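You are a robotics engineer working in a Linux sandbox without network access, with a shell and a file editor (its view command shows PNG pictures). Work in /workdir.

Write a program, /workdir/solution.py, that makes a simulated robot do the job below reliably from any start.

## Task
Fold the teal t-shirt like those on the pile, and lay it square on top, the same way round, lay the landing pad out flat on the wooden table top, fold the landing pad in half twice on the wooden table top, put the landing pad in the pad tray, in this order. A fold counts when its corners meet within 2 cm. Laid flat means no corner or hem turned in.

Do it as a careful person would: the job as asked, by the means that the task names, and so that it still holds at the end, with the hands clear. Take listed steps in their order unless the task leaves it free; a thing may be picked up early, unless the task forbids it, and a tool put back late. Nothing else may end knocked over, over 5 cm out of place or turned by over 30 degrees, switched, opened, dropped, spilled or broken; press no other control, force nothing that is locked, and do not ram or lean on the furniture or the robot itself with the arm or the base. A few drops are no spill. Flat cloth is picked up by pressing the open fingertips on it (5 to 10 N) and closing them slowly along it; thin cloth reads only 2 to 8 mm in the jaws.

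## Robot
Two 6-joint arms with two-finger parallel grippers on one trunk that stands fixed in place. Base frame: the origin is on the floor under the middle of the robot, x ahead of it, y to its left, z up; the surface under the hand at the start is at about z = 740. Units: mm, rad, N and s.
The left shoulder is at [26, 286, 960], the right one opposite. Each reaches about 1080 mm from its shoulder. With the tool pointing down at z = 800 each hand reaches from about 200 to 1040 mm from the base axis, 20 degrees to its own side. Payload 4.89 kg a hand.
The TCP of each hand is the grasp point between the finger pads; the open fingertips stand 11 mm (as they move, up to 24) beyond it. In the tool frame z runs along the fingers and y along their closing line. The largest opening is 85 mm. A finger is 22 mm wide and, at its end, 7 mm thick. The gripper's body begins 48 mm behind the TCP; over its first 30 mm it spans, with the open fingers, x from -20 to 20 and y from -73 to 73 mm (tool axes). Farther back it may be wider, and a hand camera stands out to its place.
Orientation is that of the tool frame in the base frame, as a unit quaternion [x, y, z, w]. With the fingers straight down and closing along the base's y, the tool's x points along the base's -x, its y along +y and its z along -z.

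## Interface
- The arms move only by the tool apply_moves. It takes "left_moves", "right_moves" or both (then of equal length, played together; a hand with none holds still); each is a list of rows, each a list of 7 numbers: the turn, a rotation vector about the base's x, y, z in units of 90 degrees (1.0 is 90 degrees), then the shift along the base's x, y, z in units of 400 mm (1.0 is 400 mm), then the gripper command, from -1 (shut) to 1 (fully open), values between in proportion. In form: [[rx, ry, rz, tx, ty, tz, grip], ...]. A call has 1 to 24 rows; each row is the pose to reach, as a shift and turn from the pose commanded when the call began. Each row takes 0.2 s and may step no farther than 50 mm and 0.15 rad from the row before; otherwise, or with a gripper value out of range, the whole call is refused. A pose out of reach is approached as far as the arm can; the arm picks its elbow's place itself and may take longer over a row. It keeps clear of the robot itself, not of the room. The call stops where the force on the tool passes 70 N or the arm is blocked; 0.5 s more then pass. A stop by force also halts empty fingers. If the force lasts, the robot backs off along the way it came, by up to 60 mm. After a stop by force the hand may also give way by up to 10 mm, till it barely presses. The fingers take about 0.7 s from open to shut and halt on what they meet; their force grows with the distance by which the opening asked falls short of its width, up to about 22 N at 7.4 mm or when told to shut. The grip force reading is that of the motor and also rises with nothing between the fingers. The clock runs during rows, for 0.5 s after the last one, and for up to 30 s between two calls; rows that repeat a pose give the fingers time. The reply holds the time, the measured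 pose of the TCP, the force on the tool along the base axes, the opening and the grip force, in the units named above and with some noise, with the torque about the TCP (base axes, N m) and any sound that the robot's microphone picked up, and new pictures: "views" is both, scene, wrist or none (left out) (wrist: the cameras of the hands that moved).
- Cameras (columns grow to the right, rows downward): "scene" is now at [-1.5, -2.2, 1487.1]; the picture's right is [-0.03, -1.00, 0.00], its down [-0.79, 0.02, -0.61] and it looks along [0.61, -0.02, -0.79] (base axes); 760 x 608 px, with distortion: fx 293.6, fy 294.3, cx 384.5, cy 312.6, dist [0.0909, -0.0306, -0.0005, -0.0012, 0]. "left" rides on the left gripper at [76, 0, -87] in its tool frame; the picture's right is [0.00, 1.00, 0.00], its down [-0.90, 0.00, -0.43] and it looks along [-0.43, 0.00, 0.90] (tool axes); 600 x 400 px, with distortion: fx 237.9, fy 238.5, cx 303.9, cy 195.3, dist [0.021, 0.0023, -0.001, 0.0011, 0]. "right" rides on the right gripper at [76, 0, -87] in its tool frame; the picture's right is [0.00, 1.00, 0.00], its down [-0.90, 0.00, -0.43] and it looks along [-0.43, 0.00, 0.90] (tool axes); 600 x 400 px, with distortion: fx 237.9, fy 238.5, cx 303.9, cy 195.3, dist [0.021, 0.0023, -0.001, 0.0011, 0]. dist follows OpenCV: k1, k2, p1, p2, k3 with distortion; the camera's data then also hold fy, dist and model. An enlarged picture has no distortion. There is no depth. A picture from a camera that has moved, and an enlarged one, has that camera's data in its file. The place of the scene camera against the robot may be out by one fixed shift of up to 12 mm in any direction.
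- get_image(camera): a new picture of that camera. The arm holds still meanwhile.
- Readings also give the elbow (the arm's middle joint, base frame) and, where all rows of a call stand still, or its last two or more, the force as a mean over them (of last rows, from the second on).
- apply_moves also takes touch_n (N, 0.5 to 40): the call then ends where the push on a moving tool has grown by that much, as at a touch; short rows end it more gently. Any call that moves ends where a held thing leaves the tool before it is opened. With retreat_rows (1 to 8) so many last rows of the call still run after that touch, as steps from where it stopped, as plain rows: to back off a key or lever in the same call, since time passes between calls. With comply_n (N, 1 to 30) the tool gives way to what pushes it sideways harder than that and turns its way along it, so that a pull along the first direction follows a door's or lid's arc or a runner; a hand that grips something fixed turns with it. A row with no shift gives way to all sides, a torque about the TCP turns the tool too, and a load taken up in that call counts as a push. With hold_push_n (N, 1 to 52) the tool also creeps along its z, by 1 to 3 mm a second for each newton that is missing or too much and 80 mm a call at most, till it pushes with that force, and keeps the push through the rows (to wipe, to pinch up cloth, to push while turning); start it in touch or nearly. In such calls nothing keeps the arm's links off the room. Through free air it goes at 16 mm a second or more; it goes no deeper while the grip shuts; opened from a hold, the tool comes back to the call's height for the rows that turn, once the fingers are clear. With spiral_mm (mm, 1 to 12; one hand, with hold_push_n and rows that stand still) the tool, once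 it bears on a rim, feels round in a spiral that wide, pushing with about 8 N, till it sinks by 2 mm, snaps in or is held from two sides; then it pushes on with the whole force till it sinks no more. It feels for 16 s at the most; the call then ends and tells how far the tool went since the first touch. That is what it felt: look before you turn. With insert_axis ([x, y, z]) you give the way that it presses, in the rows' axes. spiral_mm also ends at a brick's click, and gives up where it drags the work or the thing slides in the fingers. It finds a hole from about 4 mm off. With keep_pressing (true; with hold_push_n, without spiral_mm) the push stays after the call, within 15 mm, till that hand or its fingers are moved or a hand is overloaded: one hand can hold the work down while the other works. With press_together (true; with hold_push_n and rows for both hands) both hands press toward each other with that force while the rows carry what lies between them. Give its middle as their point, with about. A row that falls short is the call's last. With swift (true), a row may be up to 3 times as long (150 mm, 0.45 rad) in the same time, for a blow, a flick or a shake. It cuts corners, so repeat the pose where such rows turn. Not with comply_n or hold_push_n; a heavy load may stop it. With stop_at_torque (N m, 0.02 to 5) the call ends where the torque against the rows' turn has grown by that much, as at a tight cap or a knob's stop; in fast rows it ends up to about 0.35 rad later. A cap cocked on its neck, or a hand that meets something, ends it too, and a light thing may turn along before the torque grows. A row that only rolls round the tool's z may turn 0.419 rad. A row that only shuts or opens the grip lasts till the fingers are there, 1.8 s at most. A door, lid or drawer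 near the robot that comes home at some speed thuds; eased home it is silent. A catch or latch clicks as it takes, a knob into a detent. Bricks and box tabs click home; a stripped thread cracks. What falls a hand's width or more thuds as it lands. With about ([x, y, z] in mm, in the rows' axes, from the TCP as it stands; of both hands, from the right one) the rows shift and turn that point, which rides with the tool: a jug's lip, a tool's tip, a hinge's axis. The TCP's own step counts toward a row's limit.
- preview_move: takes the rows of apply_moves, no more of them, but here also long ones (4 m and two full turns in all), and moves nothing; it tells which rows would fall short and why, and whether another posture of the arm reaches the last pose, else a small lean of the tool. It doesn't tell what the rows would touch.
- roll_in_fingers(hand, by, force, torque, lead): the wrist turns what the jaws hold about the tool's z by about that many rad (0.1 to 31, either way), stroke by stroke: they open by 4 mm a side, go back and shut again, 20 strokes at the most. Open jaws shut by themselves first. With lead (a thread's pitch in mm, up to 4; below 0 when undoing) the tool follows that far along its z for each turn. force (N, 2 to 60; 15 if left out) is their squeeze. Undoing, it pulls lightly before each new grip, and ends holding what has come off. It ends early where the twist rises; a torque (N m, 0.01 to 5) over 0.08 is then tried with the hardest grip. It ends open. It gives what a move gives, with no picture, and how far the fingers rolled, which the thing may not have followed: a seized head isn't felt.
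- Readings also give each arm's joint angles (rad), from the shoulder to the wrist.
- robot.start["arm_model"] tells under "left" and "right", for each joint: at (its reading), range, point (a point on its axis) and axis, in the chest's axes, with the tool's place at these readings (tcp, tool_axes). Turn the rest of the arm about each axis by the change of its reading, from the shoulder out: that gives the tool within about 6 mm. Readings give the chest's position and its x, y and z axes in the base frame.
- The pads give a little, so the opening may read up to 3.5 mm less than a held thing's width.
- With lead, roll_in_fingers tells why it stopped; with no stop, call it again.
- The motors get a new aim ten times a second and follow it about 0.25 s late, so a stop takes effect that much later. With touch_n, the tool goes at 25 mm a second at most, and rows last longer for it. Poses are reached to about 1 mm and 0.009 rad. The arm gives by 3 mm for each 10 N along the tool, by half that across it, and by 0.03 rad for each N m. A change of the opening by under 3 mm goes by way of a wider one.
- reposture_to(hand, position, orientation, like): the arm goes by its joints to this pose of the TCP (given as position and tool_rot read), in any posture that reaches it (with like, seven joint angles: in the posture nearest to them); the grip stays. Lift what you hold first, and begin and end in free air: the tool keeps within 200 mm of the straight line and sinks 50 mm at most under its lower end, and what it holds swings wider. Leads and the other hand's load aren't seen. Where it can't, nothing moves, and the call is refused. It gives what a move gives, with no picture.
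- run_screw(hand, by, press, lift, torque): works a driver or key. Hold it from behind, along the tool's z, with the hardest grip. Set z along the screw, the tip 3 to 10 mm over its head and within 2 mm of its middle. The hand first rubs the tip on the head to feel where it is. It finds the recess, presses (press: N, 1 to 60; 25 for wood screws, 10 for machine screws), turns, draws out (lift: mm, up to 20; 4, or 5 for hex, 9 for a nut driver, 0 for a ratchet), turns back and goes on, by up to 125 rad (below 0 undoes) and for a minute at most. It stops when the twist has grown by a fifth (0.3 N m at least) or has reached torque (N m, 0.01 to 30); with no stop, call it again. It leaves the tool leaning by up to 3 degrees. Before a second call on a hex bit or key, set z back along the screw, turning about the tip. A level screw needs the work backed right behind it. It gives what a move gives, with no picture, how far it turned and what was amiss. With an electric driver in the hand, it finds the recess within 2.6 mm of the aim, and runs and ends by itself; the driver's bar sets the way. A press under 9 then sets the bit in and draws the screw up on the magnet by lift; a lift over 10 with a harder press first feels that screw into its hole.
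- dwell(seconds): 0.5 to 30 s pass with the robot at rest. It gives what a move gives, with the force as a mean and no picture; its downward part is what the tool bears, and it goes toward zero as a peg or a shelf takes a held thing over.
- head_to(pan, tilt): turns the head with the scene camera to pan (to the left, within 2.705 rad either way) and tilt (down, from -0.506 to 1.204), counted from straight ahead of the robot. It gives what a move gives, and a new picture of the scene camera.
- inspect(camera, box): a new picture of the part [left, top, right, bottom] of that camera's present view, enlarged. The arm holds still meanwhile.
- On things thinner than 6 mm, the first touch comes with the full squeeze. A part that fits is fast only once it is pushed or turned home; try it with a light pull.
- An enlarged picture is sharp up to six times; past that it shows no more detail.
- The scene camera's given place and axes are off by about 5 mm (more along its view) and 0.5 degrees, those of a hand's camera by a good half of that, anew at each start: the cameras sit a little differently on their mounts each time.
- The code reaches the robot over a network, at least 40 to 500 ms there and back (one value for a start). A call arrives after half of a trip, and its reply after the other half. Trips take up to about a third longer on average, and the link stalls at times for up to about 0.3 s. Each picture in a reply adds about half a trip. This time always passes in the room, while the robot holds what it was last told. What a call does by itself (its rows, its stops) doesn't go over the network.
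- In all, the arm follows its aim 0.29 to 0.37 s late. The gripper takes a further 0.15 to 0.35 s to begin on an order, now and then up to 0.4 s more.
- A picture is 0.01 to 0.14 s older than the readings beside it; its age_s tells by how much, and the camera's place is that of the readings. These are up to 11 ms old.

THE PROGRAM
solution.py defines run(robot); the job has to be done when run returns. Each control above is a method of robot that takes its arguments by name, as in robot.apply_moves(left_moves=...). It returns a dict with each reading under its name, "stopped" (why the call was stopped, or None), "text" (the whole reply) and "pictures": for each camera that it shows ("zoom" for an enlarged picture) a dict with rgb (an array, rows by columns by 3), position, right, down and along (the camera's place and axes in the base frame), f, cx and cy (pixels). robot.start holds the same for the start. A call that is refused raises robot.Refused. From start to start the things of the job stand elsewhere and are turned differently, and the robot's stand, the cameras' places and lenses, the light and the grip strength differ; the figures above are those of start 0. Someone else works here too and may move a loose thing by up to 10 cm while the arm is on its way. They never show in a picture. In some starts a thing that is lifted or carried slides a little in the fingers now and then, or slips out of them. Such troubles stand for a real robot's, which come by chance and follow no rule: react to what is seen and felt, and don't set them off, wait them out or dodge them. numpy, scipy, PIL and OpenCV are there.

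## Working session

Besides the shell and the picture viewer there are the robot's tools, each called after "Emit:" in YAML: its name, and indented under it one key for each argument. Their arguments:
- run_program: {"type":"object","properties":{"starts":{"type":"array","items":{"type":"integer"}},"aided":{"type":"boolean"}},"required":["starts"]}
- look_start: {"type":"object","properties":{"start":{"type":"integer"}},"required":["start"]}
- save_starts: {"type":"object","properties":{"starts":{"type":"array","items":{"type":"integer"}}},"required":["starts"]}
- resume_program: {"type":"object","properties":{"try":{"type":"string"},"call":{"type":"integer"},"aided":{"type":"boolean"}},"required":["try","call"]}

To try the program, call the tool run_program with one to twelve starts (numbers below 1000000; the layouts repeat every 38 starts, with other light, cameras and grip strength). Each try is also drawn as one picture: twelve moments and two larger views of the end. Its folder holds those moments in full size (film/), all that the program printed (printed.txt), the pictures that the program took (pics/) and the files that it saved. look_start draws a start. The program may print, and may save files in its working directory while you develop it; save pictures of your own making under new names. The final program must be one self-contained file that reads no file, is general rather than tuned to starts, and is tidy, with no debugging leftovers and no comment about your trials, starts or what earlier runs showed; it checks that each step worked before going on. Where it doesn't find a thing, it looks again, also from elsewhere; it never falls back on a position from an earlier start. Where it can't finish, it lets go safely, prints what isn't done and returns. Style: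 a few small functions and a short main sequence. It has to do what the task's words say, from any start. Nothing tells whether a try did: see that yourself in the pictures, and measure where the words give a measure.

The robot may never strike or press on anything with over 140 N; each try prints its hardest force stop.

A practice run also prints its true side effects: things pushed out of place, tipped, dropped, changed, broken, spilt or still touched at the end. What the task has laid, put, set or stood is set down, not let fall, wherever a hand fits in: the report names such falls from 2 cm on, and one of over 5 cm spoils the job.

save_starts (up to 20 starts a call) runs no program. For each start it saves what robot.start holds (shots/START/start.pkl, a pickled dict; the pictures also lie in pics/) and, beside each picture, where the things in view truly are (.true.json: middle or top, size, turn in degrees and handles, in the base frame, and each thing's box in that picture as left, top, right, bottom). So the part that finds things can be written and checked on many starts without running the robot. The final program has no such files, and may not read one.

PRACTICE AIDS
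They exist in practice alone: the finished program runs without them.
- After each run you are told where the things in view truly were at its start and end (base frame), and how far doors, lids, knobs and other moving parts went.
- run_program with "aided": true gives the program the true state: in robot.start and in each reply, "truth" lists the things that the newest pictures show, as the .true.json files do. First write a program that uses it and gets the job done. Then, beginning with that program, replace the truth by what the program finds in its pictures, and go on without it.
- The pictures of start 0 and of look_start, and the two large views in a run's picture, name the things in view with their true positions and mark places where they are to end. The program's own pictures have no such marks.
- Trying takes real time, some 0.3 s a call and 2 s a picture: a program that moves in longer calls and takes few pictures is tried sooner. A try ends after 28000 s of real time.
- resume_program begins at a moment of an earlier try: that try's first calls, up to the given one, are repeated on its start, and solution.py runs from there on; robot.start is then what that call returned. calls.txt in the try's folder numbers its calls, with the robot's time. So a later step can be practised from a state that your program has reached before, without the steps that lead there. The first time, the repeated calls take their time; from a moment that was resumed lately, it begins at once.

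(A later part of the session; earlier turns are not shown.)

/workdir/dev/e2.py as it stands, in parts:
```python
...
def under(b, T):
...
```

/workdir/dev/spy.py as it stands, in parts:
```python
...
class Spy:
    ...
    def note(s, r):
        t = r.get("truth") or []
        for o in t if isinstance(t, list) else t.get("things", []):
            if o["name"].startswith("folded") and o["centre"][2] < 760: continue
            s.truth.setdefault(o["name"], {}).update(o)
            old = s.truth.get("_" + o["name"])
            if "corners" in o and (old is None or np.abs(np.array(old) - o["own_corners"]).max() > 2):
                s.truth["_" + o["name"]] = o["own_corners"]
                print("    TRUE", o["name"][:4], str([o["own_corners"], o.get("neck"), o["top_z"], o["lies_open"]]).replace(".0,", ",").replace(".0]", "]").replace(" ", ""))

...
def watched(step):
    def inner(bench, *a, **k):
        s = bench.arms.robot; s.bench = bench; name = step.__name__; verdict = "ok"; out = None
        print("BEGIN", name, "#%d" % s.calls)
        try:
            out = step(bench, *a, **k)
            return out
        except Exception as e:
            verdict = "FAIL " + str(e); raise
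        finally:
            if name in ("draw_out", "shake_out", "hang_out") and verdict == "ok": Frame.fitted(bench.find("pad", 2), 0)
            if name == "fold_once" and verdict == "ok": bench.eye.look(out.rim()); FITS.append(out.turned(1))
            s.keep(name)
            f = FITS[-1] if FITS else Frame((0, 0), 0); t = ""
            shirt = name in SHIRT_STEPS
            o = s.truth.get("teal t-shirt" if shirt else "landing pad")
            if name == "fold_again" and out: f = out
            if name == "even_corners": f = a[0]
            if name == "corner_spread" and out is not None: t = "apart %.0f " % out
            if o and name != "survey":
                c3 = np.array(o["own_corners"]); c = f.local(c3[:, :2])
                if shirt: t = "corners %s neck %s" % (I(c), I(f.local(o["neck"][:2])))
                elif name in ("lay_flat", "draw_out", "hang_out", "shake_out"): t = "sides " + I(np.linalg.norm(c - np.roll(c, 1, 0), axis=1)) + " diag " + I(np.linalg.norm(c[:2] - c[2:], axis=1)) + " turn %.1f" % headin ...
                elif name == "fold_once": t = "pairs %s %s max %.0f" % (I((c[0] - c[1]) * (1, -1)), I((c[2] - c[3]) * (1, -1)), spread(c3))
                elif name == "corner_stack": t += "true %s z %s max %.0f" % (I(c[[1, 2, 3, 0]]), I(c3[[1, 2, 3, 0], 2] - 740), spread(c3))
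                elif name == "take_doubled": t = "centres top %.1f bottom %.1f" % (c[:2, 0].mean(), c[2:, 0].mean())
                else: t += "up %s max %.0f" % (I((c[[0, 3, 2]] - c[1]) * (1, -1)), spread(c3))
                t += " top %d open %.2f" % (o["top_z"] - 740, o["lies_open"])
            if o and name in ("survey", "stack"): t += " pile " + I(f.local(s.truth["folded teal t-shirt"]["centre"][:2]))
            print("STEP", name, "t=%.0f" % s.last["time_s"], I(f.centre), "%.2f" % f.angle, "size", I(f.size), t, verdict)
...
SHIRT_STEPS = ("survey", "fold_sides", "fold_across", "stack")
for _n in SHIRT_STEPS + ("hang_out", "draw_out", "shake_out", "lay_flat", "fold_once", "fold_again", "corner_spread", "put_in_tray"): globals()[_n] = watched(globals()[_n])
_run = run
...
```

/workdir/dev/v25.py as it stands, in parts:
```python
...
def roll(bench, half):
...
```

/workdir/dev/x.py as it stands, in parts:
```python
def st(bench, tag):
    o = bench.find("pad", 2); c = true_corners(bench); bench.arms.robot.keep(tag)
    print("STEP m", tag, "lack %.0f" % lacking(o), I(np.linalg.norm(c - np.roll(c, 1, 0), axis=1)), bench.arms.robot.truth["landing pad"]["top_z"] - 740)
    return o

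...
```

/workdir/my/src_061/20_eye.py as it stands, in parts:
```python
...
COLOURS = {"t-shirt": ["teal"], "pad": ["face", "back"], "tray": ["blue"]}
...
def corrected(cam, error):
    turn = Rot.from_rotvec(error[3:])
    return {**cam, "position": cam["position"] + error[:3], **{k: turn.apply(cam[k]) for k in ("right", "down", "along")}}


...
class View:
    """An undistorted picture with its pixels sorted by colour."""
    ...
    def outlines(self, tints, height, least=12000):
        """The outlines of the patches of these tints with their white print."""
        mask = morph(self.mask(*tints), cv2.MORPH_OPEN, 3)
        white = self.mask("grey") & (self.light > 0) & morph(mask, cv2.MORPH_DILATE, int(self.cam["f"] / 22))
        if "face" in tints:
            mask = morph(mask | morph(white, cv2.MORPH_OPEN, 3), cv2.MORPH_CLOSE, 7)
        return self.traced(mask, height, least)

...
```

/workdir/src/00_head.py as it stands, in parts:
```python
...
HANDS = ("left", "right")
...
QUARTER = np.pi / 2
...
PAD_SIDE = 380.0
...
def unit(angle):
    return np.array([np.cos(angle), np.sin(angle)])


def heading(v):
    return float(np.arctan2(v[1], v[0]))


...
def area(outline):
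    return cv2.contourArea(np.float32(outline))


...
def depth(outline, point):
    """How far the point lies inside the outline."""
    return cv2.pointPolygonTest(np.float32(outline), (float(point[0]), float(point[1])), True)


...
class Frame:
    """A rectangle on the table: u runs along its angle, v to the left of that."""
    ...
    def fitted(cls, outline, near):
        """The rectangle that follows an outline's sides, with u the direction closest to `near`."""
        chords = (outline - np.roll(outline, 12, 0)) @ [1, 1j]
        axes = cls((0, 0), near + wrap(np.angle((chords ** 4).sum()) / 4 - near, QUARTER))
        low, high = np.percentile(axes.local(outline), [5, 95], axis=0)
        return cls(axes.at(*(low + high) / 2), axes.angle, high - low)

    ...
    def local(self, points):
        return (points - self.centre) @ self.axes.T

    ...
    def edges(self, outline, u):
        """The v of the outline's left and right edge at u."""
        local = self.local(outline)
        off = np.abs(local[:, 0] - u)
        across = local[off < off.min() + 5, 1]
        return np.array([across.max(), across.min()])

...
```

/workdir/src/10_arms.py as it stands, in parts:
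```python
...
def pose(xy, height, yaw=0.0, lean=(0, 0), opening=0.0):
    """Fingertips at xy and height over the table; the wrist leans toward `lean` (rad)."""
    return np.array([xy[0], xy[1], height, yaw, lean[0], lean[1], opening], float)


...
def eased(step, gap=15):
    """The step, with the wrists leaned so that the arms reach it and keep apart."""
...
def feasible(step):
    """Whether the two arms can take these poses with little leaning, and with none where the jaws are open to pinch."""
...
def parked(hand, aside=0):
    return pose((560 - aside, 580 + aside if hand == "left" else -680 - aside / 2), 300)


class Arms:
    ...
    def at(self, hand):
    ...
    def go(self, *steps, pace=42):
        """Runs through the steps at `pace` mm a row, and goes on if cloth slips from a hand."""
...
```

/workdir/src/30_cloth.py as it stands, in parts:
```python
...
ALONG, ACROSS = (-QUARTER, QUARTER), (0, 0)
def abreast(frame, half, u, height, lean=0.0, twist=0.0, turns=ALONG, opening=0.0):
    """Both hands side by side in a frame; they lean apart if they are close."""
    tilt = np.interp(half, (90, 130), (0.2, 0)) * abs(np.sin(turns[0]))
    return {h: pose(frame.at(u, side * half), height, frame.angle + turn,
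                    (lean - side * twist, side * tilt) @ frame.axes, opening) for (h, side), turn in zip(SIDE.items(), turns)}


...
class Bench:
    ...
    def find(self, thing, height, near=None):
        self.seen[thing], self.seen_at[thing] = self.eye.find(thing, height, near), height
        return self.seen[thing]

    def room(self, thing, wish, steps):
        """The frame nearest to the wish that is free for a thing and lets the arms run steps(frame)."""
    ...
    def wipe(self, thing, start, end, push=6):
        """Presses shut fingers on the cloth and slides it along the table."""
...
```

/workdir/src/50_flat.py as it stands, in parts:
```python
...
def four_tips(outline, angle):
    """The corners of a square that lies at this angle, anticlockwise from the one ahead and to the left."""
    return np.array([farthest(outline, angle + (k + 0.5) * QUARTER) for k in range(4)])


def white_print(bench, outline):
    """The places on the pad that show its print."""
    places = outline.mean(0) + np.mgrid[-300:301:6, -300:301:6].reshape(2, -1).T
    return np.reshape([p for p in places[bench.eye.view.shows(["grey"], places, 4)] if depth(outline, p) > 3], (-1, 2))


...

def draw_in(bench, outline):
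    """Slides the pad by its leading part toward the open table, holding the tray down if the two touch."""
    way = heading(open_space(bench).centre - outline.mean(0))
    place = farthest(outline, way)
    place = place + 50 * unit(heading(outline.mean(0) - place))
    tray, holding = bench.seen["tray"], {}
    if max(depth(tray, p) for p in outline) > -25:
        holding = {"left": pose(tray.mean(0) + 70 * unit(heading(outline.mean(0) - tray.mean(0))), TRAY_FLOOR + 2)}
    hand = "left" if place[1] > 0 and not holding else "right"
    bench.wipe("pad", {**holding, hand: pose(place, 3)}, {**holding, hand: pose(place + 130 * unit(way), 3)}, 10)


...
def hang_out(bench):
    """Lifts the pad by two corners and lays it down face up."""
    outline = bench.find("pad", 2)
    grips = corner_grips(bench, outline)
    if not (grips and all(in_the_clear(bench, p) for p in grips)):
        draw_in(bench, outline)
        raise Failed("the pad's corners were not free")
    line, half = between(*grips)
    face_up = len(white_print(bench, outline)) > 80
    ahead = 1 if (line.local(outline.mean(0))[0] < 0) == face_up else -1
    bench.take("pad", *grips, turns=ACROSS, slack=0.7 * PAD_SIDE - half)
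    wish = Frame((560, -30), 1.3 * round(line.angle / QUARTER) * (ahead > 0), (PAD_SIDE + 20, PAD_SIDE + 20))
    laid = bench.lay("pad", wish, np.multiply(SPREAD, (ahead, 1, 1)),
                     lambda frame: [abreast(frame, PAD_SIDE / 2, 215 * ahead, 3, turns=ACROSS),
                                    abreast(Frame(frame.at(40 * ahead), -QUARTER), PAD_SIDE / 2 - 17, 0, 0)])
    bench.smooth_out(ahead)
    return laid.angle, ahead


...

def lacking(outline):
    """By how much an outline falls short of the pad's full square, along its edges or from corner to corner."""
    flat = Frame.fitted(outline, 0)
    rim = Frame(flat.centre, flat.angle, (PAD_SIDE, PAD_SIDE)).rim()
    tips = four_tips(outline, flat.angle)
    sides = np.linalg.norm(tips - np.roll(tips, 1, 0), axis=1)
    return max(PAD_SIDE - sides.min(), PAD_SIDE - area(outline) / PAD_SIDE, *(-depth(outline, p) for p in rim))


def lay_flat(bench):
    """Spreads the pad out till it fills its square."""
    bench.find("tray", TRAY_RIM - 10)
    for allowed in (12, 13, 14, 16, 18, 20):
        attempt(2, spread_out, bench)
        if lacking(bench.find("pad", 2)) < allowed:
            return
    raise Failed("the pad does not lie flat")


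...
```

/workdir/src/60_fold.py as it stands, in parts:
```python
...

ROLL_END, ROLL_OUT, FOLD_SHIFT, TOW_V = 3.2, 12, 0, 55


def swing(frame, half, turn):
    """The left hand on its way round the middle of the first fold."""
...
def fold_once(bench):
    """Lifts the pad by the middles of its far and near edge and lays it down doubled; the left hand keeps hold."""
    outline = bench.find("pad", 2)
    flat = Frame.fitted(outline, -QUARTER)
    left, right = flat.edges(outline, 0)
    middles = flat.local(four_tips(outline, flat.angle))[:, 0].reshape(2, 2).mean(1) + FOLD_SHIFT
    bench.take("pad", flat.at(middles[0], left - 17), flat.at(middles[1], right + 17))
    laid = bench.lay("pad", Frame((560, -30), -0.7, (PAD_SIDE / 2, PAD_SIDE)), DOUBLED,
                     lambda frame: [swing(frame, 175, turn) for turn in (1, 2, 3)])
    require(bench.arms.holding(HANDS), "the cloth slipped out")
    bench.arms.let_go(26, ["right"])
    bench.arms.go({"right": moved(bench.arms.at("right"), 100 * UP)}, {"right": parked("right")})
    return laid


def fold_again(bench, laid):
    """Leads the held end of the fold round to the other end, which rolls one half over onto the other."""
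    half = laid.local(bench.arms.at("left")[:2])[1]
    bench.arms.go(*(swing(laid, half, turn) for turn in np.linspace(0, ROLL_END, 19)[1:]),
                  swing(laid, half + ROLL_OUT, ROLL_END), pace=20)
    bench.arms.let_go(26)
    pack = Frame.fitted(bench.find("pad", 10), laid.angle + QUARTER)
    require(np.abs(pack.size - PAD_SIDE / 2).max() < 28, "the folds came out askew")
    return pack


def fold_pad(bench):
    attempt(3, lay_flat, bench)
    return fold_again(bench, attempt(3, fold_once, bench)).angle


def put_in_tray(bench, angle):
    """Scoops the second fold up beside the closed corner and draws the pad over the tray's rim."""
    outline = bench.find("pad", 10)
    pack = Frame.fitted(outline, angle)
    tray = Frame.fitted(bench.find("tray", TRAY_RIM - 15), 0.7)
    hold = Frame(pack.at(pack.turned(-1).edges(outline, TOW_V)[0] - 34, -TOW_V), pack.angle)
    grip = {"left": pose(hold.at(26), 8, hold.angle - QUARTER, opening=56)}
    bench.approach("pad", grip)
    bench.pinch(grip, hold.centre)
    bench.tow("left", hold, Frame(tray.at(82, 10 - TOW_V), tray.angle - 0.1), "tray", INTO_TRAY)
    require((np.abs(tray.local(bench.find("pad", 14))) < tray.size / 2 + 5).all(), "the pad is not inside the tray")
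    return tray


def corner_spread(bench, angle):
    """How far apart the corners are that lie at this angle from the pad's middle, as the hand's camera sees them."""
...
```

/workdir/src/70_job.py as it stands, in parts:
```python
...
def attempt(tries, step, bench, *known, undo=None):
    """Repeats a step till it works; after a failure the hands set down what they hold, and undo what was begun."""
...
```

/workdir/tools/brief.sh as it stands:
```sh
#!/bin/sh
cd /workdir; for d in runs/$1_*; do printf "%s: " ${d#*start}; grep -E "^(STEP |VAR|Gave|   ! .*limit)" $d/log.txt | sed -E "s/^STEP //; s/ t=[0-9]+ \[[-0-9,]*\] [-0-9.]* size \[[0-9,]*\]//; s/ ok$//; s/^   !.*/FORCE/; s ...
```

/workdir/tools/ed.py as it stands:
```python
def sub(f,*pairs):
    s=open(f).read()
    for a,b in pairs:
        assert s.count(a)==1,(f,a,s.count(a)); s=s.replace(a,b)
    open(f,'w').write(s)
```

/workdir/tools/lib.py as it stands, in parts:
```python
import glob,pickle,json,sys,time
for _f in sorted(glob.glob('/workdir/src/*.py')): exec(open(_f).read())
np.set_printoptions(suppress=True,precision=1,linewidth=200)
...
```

View /workdir/my/m.png

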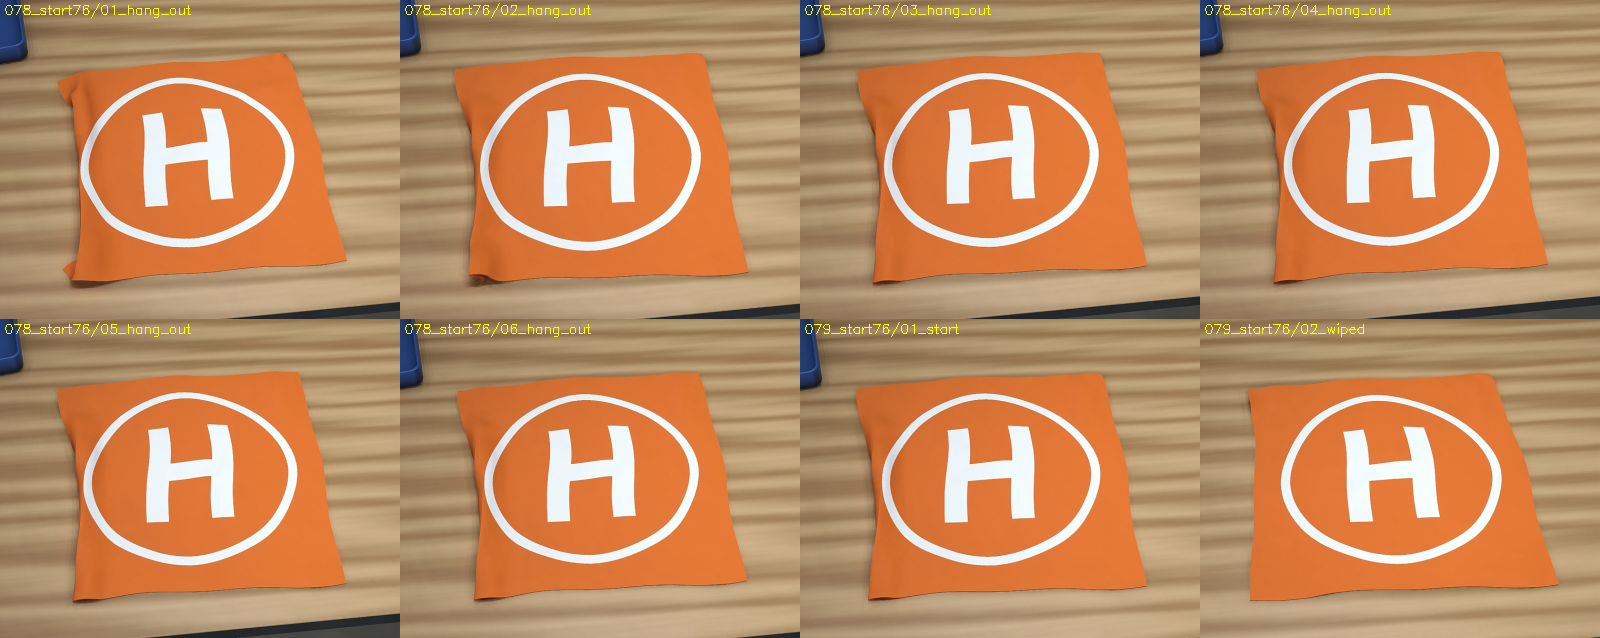

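```bash
cd /workdir && cat tools/lib.py | head -30; cat > tools/tuck.py <<'EOF'
import sys, glob, pickle, types
exec("".join(open(f).read() for f in sorted(glob.glob("src/*.py"))))
I = lambda v: str(np.round(v).astype(int).tolist()).replace(" ", "")
for f in sorted(sum((glob.glob(p) for p in sys.argv[1:]), [])):
    d = pickle.load(open(f, "rb")); v = View(corrected(d, d["error"]))
    os_ = v.outlines(COLOURS["pad"], 2)
    if not os_: continue
    o = os_[0]; b = types.SimpleNamespace(eye=types.SimpleNamespace(view=v))
    w = white_print(b, o); fl = Frame.fitted(o, 0)
    if len(w) < 20: continue
    m = cv2.moments(np.float32(o)); cen = np.array([m["m10"], m["m01"]]) / m["m00"]
    ring = cv2.minEnclosingCircle(np.float32(w))
    c = np.array(d["truth"].get("landing pad", {}).get("own_corners", np.zeros((4, 3))))
    L = lacking(o)
    if L > 12 or "078" in f: print(f[5:22], "lack %.0f area %.2f" % (L, area(o) / 380 ** 2), "mean", I(w.mean(0) - o.mean(0)), "ring", I(ring[0] - o.mean(0)), I(ring[0] - cen), int(ring[1]), I(fl.local(c[:, :2])))
EOF
python3 tools/tuck.py 'runs/078_*/*hang_out.pkl' 'runs/06[2-9]_*/*hang_out.pkl' 'runs/07[01]_*/*hang_out.pkl' | head -70
```

```text
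import glob,pickle,json,sys,time
for _f in sorted(glob.glob('/workdir/src/*.py')): exec(open(_f).read())
np.set_printoptions(suppress=True,precision=1,linewidth=200)
def loadcam(png):
    c=json.load(open(png[:-4]+'.json')); c={k:(np.array(v) if isinstance(v,list) else v) for k,v in c.items()}
    c['rgb']=cv2.imread(png)[:,:,::-1]; return c

def loadview(pkl):
    z=pickle.load(open(pkl,'rb')); hand=z['position'][2]<1400
    return View(corrected(z,z['error']*(not hand))), z['truth']
062_start105/02_h lack 17 area 0.96 mean [1,-1] ring [-2,0] [-3,0] 152 [[-193,187],[-186,-184],[183,-189],[175,189]]
062_start107/01_h lack 62 area 0.94 mean [-13,-10] ring [-31,33] [-32,46] 202 [[-137,90],[-98,-286],[254,-270],[217,108]]
062_start107/02_h lack 36 area 0.94 mean [1,-4] ring [0,0] [-2,5] 150 [[-162,199],[-192,-179],[187,-187],[181,192]]
062_start76/01_ha lack 25 area 0.95 mean [3,0] ring [5,0] [3,1] 151 [[-195,198],[-189,-182],[188,-181],[166,193]]
062_start77/02_ha lack 19 area 0.96 mean [0,-1] ring [-3,-1] [-3,0] 152 [[-190,189],[-185,-184],[187,-188],[178,189]]
062_start81/02_ha lack 21 area 0.94 mean [1,-2] ring [-2,0] [-3,0] 152 [[-191,186],[-184,-184],[152,-169],[177,187]]
062_start81/04_ha lack 14 area 0.97 mean [-2,-5] ring [-2,-4] [-2,-1] 152 [[-193,192],[-184,-183],[184,-189],[181,187]]
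062_start87/02_ha lack 77 area 0.87 mean [0,-7] ring [0,-2] [-4,6] 145 [[-155,199],[-190,-172],[185,-185],[150,189]]
062_start89/01_ha lack 21 area 0.97 mean [1,-1] ring [3,-1] [2,0] 151 [[-190,195],[-187,-184],[192,-185],[173,190]]
062_start90/02_ha lack 21 area 0.96 mean [-1,-1] ring [-2,0] [-3,1] 152 [[-191,190],[-186,-184],[187,-190],[175,188]]
062_start99/02_ha lack 19 area 0.95 mean [1,-2] ring [-1,-2] [-3,0] 152 [[-190,191],[-184,-176],[169,-167],[178,185]]
063_start76/01_ha lack 66 area 0.95 mean [3,2] ring [6,3] [4,3] 150 [[-197,195],[-186,-184],[191,-176],[147,179]]
063_start76/03_ha lack 20 area 0.95 mean [1,-1] ring [2,0] [0,1] 150 [[-195,198],[-192,-181],[185,-179],[171,191]]
063_start89/01_ha lack 38 area 0.94 mean [0,1] ring [5,4] [6,7] 152 [[-189,195],[-183,-188],[195,-173],[173,172]]
063_start98/01_ha lack 28 area 0.98 mean [-4,-7] ring [-2,-8] [-1,-3] 153 [[-110,109],[-134,-272],[242,-303],[265,78]]
064_start118/01_h lack 13 area 0.98 mean [0,-2] ring [3,-2] [2,0] 153 [[-191,193],[-189,-185],[187,-185],[183,188]]
064_start80/01_ha lack 45 area 0.92 mean [0,-3] ring [1,4] [-1,11] 151 [[-151,199],[-193,-175],[183,-188],[182,192]]
064_start83/01_ha lack 31 area 0.96 mean [18,-34] ring [17,-33] [-5,-5] 153 [[-113,100],[-125,-278],[252,-299],[234,81]]
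064_start84/01_ha lack 46 area 0.96 mean [-8,0] ring [-7,1] [-5,1] 153 [[-123,95],[-109,-283],[268,-279],[234,99]]
064_start84/02_ha lack 24 area 0.96 mean [0,-2] ring [1,-2] [0,0] 151 [[-102,105],[-104,-275],[274,-285],[269,93]]
064_start85/01_ha lack 25 area 0.99 mean [5,-23] ring [-33,32] [-42,52] 214 [[-111,99],[-117,-281],[260,-293],[225,86]]
064_start85/02_ha lack 44 area 0.88 mean [11,4] ring [7,6] [1,6] 155 [[-203,159],[-186,-182],[189,-176],[171,175]]
065_start1027/06_ lack 17 area 0.95 mean [0,0] ring [-5,-2] [-6,-1] 151 [[-512,231],[-512,231],[-512,231],[-512,231]]
065_start1031/06_ lack 16 area 0.96 mean [1,2] ring [-2,2] [-2,1] 152 [[-529,204],[-529,204],[-529,204],[-529,204]]
065_start1035/05_ lack 26 area 0.98 mean [3,-17] ring [-33,36] [-39,52] 211 [[-390,-320],[-390,-320],[-390,-320],[-390,-320]]
065_start1041/06_ lack 16 area 0.96 mean [-1,-1] ring [-3,-1] [-3,1] 152 [[-443,263],[-443,263],[-443,263],[-443,263]]
065_start1046/05_ lack 26 area 0.95 mean [3,3] ring [5,4] [4,3] 150 [[-646,97],[-646,97],[-646,97],[-646,97]]
065_start1048/05_ lack 26 area 0.98 mean [-4,-7] ring [-3,-8] [-2,-3] 153 [[-500,-270],[-500,-270],[-500,-270],[-500,-270]]
065_start1054/06_ lack 23 area 0.94 mean [0,0] ring [0,1] [-1,0] 150 [[-568,212],[-568,212],[-568,212],[-568,212]]
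065_start1054/07_ lack 30 area 0.92 mean [8,-5] ring [12,-2] [15,0] 157 [[-628,-88],[-628,-88],[-628,-88],[-628,-88]]
065_start1054/08_ lack 13 area 0.97 mean [-2,0] ring [1,1] [0,1] 151 [[-573,107],[-573,107],[-573,107],[-573,107]]
066_start104/02_h lack 22 area 0.94 mean [1,0] ring [-2,0] [-2,-1] 152 [[-190,188],[-185,-178],[180,-188],[176,185]]
066_start104/03_h lack 30 area 0.92 mean [10,-12] ring [15,-7] [18,-5] 158 [[-186,189],[-177,-182],[188,-174],[188,181]]
066_start118/01_h lack 12 area 0.97 mean [0,-3] ring [2,-2] [1,0] 150 [[-188,194],[-188,-185],[191,-187],[178,191]]
066_start77/02_ha lack 18 area 0.95 mean [3,-1] ring [-1,-1] [-2,0] 152 [[-188,190],[-183,-186],[162,-166],[179,186]]
066_start77/03_ha lack 13 area 0.97 mean [2,-3] ring [4,0] [1,2] 152 [[-194,194],[-186,-186],[186,-186],[183,185]]
066_start80/01_ha lack 13 area 0.97 mean [-1,0] ring [2,0] [2,1] 152 [[-189,192],[-188,-185],[191,-186],[178,192]]
066_start81/02_ha lack 22 area 0.94 mean [-2,1] ring [-3,0] [-4,-1] 151 [[-191,184],[-188,-180],[180,-187],[178,185]]
066_start81/03_ha lack 35 area 0.91 mean [9,-8] ring [12,-4] [15,-3] 156 [[-154,183],[-179,-185],[186,-158],[183,186]]
066_start81/04_ha lack 27 area 0.96 mean [-2,1] ring [-3,2] [-3,2] 153 [[-163,185],[-186,-183],[183,-182],[176,191]]
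066_start83/01_ha lack 30 area 0.96 mean [16,-31] ring [-27,18] [-49,45] 211 [[-113,101],[-126,-278],[251,-298],[234,80]]
066_start84/01_ha lack 46 area 0.96 mean [-8,1] ring [-6,2] [-5,1] 153 [[-125,94],[-108,-283],[269,-279],[241,99]]
066_start84/02_ha lack 18 area 0.97 mean [2,-2] ring [2,-1] [0,0] 151 [[-103,107],[-105,-272],[272,-285],[268,94]]
066_start91/02_ha lack 23 area 0.94 mean [2,-2] ring [-1,-3] [-2,-1] 151 [[-193,187],[-185,-176],[166,-167],[173,188]]
066_start91/03_ha lack 45 area 0.95 mean [-3,-6] ring [0,-5] [-1,-1] 152 [[-193,193],[-157,-135],[180,-185],[180,187]]
066_start98/01_ha lack 26 area 0.98 mean [-3,-7] ring [-2,-8] [-1,-3] 153 [[-113,106],[-133,-274],[242,-303],[262,77]]
067_start104/02_h lack 129 area 0.69 mean [-14,26] ring [-1,49] [8,30] 151 [[-146,165],[-135,-176],[150,-140],[110,146]]
067_start104/03_h lack 119 area 0.69 mean [-10,21] ring [-2,37] [5,18] 152 [[-146,170],[-143,-173],[142,-146],[114,153]]
067_start104/04_h lack 55 area 0.90 mean [-7,3] ring [-8,4] [-7,4] 148 [[-152,181],[-188,-185],[183,-173],[174,191]]
067_start117/01_h lack 12 area 0.98 mean [-1,-2] ring [1,-1] [0,0] 152 [[-189,195],[-188,-186],[190,-187],[180,192]]
067_start77/02_ha lack 16 area 0.96 mean [-1,-2] ring [-4,-2] [-5,-1] 153 [[-191,186],[-186,-181],[186,-188],[178,189]]
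067_start77/03_ha lack 12 area 0.97 mean [1,-2] ring [0,-1] [-1,0] 152 [[-191,189],[-186,-183],[187,-184],[181,191]]
067_start80/01_ha lack 12 area 0.98 mean [1,-1] ring [3,-2] [1,0] 152 [[-191,193],[-188,-187],[189,-185],[179,191]]
067_start83/01_ha lack 31 area 0.96 mean [19,-33] ring [-25,17] [-49,45] 212 [[-117,96],[-126,-283],[252,-300],[233,81]]
067_start83/02_ha lack 30 area 0.95 mean [4,-5] ring [1,-6] [-1,-1] 150 [[-99,109],[-117,-270],[261,-295],[255,85]]
067_start84/01_ha lack 46 area 0.96 mean [-8,0] ring [-7,1] [-6,1] 153 [[-121,97],[-109,-282],[268,-279],[232,98]]
067_start84/02_ha lack 28 area 0.96 mean [2,-2] ring [2,-1] [1,0] 151 [[-101,106],[-103,-274],[275,-285],[265,93]]
067_start91/02_ha lack 19 area 0.95 mean [0,-1] ring [-5,-3] [-6,-2] 152 [[-194,189],[-185,-174],[188,-191],[177,187]]
067_start91/03_ha lack 12 area 0.97 mean [0,-3] ring [2,-3] [0,0] 152 [[-193,191],[-188,-180],[189,-190],[183,190]]
067_start98/01_ha lack 28 area 0.98 mean [-4,-7] ring [-2,-8] [-1,-3] 153 [[-114,106],[-133,-275],[243,-303],[262,78]]
068_start104/02_h lack 150 area 0.63 mean [-19,27] ring [7,56] [18,40] 150 [[-148,169],[-131,-164],[149,-152],[85,141]]
068_start104/03_h lack 95 area 0.85 mean [-12,8] ring [-14,12] [-10,10] 147 [[-87,125],[-187,-181],[180,-184],[164,190]]
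068_start104/04_h lack 17 area 0.96 mean [0,-1] ring [1,0] [-1,0] 150 [[-191,187],[-187,-181],[185,-186],[182,192]]
068_start117/01_h lack 41 area 0.98 mean [3,0] ring [4,0] [2,0] 152 [[-195,191],[-184,-190],[192,-177],[158,182]]
068_start117/02_h lack 34 area 0.97 mean [3,-1] ring [5,1] [2,1] 152 [[-194,193],[-184,-188],[190,-177],[162,182]]
068_start117/03_h lack 34 area 0.97 mean [3,-1] ring [5,1] [1,1] 153 [[-195,192],[-183,-187],[191,-178],[161,181]]
068_start117/04_h lack 36 area 0.97 mean [4,-1] ring [5,1] [2,1] 152 [[-195,193],[-182,-188],[191,-178],[161,181]]
068_start117/05_h lack 14 area 0.98 mean [1,-2] ring [4,-1] [2,1] 152 [[-195,195],[-186,-186],[188,-181],[177,186]]
068_start77/02_ha lack 65 area 0.92 mean [4,-6] ring [3,-7] [3,-6] 152 [[-189,192],[-183,-188],[169,-139],[188,173]]
068_start77/03_ha lack 15 area 0.97 mean [-1,0] ring [1,2] [0,2] 152 [[-189,191],[-188,-185],[188,-181],[184,185]]
```

```bash
cd /workdir && cat > /tmp/f.py <<'EOF'
exec(open('/workdir/tools/lib.py').read())
ys = range(300, -451, -30)
print("     " + " ".join("%4d" % y for y in ys))
for x in range(760, 419, -30):
    row = []
    for y in ys:
        f = Frame((x, y), -QUARTER)
        a = feasible(abreast(f, 173, 0, 0, opening=48)); b = feasible(abreast(f, 173, 0, 0))
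        e = eased(abreast(f, 173, 0, 0, opening=48))
        row.append("   #" if a else "%4.1f" % np.linalg.norm(e["left"][4:6]) if b else "   .")
    print("%4d " % x + " ".join(row))
EOF
python3 /tmp/f.py; grep -h "STEP lay_flat" runs/078_*/log.txt | cut -c1-80
```

```text
      300  270  240  210  180  150  120   90   60   30    0  -30  -60  -90 -120 -150 -180 -210 -240 -270 -300 -330 -360 -390 -420 -450
 760    .    .    .    .    .    .  0.1  0.1  0.1  0.2  0.3    .    .    .    .    .    .    .    .    .    .    .    .    .    .    .
 730    .    .    .    .    .    #    #    #  0.0  0.1  0.1  0.2  0.3    .    .    .    .    .    .    .    .    .    .    .    .    .
 700    .    .    .    .    .    #    #    #    #    #  0.0  0.1  0.1  0.2  0.3    .    .    .    .    .    .    .    .    .    .    .
 670    .    .    .    .    .    #    #    #    #    #    #    #  0.0  0.1  0.2  0.3    .    .    .    .    .    .    .    .    .    .
 640    .    .    .    .    .    #    #    #    #    #    #    #    #    #  0.1  0.2  0.3    .    .    .    .    .    .    .    .    .
 610    .    .    .    .    #    #    #    #    #    #    #    #    #    #    #  0.1  0.1  0.3  0.4    .    .    .    .    .    .    .
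 580    .    .    .    .    #    #    #    #    #    #    #    #    #    #    #    #  0.0  0.1  0.3  0.4    .    .    .    .    .    .
 550    .    .    .    .    #    #    #    #    #    #    #    #    #    #    #    #    #  0.0  0.1  0.3  0.5    .    .    .    .    .
 520    .    .    .    .    #    #    #    #    #    #    #    #    #    #    #    #    #    #  0.0  0.1  0.3    .    .    .    .    .
 490    .    .    .    .    #    #    #    #    #    #    #    #    #    #    #    #    #    #    #    .    .    .    .    .    .    .
 460    .    .    .    .    #    #    #    #    #    #    #    #    #    #    #    #    #    #    .    .    .    .    .    .    .    .
 430    .    .    .    .    #    #    #    #    #    #    #    #    #    #    #    #    #    .    .    .    .    .    .    .    .    .
STEP lay_flat t=334 [598,-65] 0.01 size [383,368] sides [371,306,377,380] diag [
STEP lay_flat t=101 [600,-116] -0.01 size [384,382] sides [377,381,376,380] diag
STEP lay_flat t=90 [602,-121] 0.02 size [385,382] sides [377,383,377,379] diag [
STEP lay_flat t=89 [629,-208] -0.14 size [387,383] sides [376,382,378,379] diag 
STEP lay_flat t=123 [602,-26] -0.02 size [385,381] sides [375,381,376,378] diag 
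STEP lay_flat t=122 [533,-37] -0.02 size [388,383] sides [376,381,377,379] diag 
STEP lay_flat t=118 [599,-27] -0.02 size [385,382] sides [376,378,376,379] diag 
STEP lay_flat t=82 [601,-58] 0.00 size [384,383] sides [379,382,378,379] diag [5
STEP lay_flat t=102 [657,-28] -0.01 size [386,382] sides [376,381,377,377] diag 
STEP lay_flat t=147 [590,-40] -0.01 size [384,381] sides [377,379,375,374] diag 
STEP lay_flat t=99 [533,-38] -0.02 size [385,382] sides [377,380,376,379] diag [
STEP lay_flat t=152 [593,-65] -0.01 size [387,381] sides [372,381,377,371] diag 
```

```bash
cd /workdir && cp -r src old/src079 && python3 - <<'EOF'
exec(open('tools/ed.py').read())
sub('src/50_flat.py',
('''                     lambda frame: [abreast(frame, PAD_SIDE / 2, 215 * ahead, 3, turns=ACROSS),
                                    abreast(Frame(frame.at(40 * ahead), -QUARTER), PAD_SIDE / 2 - 17, 0, 0)])''',
 '''                     lambda frame: [abreast(frame, PAD_SIDE / 2, 215 * ahead, 3, turns=ACROSS), at_fold(frame.at(40 * ahead))])'''),
('''def draw_in(bench, outline):''',
 '''def at_fold(centre):
    """The hands at the ends of the first fold of a pad that lies flat about this place."""
    return abreast(Frame(centre, -QUARTER), PAD_SIDE / 2 - 17, 0, 0)


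def draw_in(bench, outline):'''),
('''def lacking(outline):
    """By how much an outline falls short of the pad's full square, along its edges or from corner to corner."""
    flat = Frame.fitted(outline, 0)
    rim = Frame(flat.centre, flat.angle, (PAD_SIDE, PAD_SIDE)).rim()
    tips = four_tips(outline, flat.angle)
    sides = np.linalg.norm(tips - np.roll(tips, 1, 0), axis=1)
    return max(PAD_SIDE - sides.min(), PAD_SIDE - area(outline) / PAD_SIDE, *(-depth(outline, p) for p in rim))
''',
'''def full_square(outline):
    flat = Frame.fitted(outline, 0)
    return Frame(flat.centre, flat.angle, (PAD_SIDE, PAD_SIDE))


def lacking(outline):
    """By how much an outline falls short of the pad's full square, along its edges or from corner to corner."""
    square = full_square(outline)
    tips = four_tips(outline, square.angle)
    sides = np.linalg.norm(tips - np.roll(tips, 1, 0), axis=1)
    return max(PAD_SIDE - sides.min(), PAD_SIDE - area(outline) / PAD_SIDE, *(-depth(outline, p) for p in square.rim()))


def free_hem(bench):
    """Slides the pad away from where most of it is lacking, which rolls out a hem that is tucked under."""
    outline = bench.find("pad", 2)
    square = full_square(outline)
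    way = unit(heading(square.centre - min(square.rim(), key=lambda p: depth(outline, p))))
    hand = "left" if (square.centre + 200 * way)[1] > 0 else "right"

    def leading(frame):
        return {hand: pose(frame.centre + 130 * way, 3)}
    goal = bench.room("pad", Frame(square.centre + 130 * way, square.angle, square.size),
                      lambda frame: [{h: parked(h) for h in HANDS} | leading(frame), at_fold(frame.centre)])
    bench.wipe("pad", leading(square), leading(goal))
'''),
('''    for allowed in (12, 13, 14, 16, 18, 20):
        attempt(2, spread_out, bench)
''','''    for allowed, step in enumerate([spread_out] + 4 * [spread_out, free_hem], 12):
        attempt(2, step, bench)
'''))
sub('src/60_fold.py',
('''ROLL_END, ROLL_OUT, FOLD_SHIFT, TOW_V = 3.2, 12, 0, 55


''',''),
(' + FOLD_SHIFT',''),
('''    half = laid.local(bench.arms.at("left")[:2])[1]
    bench.arms.go(*(swing(laid, half, turn) for turn in np.linspace(0, ROLL_END, 19)[1:]),
                  swing(laid, half + ROLL_OUT, ROLL_END), pace=20)
''','''    half = laid.local(bench.arms.at("left")[:2])[1]
    turns = np.linspace(0, np.pi + 0.04, 19)[1:]
    bench.arms.go(*(swing(laid, half, turn) for turn in turns), swing(laid, half + 12, turns[-1]), pace=20)
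'''),
('edges(outline, TOW_V)[0] - 34, -TOW_V)','edges(outline, 55)[0] - 34, -55)'),
('tray.at(82, 10 - TOW_V)','tray.at(82, -45)'))
EOF
python3 --version; cat > dev/x.py <<'EOF'

BUDGET = 420
def trial(bench):
    angle = fold_pad(bench); corner_spread(bench, angle + 1.5 * QUARTER)
    tray = attempt(2, put_in_tray, bench, angle); corner_spread(bench, tray.angle + 1.5 * QUARTER)
EOF
sed -i 's/("hang_out", "draw_out", "shake_out", "lay_flat", "fold_once"/("hang_out", "free_hem", "draw_out", "shake_out", "lay_flat", "fold_once"/; s/if name in ("draw_out", "shake_out", "hang_out") and/if name in ("draw_out", "shake_out", "hang_out", "free_hem") and/; s/elif name in ("lay_flat", "draw_out", "hang_out", "shake_out")/elif name in ("lay_flat", "free_hem", "draw_out", "hang_out", "shake_out")/' dev/spy.py
sed -i 's/(hang_out|draw_out|shake_out|lay_flat)/(hang_out|draw_out|shake_out|lay_flat|free_hem)/' tools/brief.sh
cat dev/errs.py | head -c 300; tools/build.sh dev/spy.py
```

```text
Python 3.13.15

ERRS = {76: [-0.22454, -4.44729, -13.22774, 0.00167, -0.01845, 0.00154], 78: [-7.97866, 4.61804, 0.74345, 0.00612, -0.00702, 0.00427], 79: [-9.20276, 0.51508, 0.69708, -0.00288, 0.00284, 0.00449], 80: [-7.47461, 2.82222, 1.63765, -0.00149, -0.0054, 0.00021], 83: [-4.44992, -2.51045, 1.10562, -0.0021048 solution.py
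```

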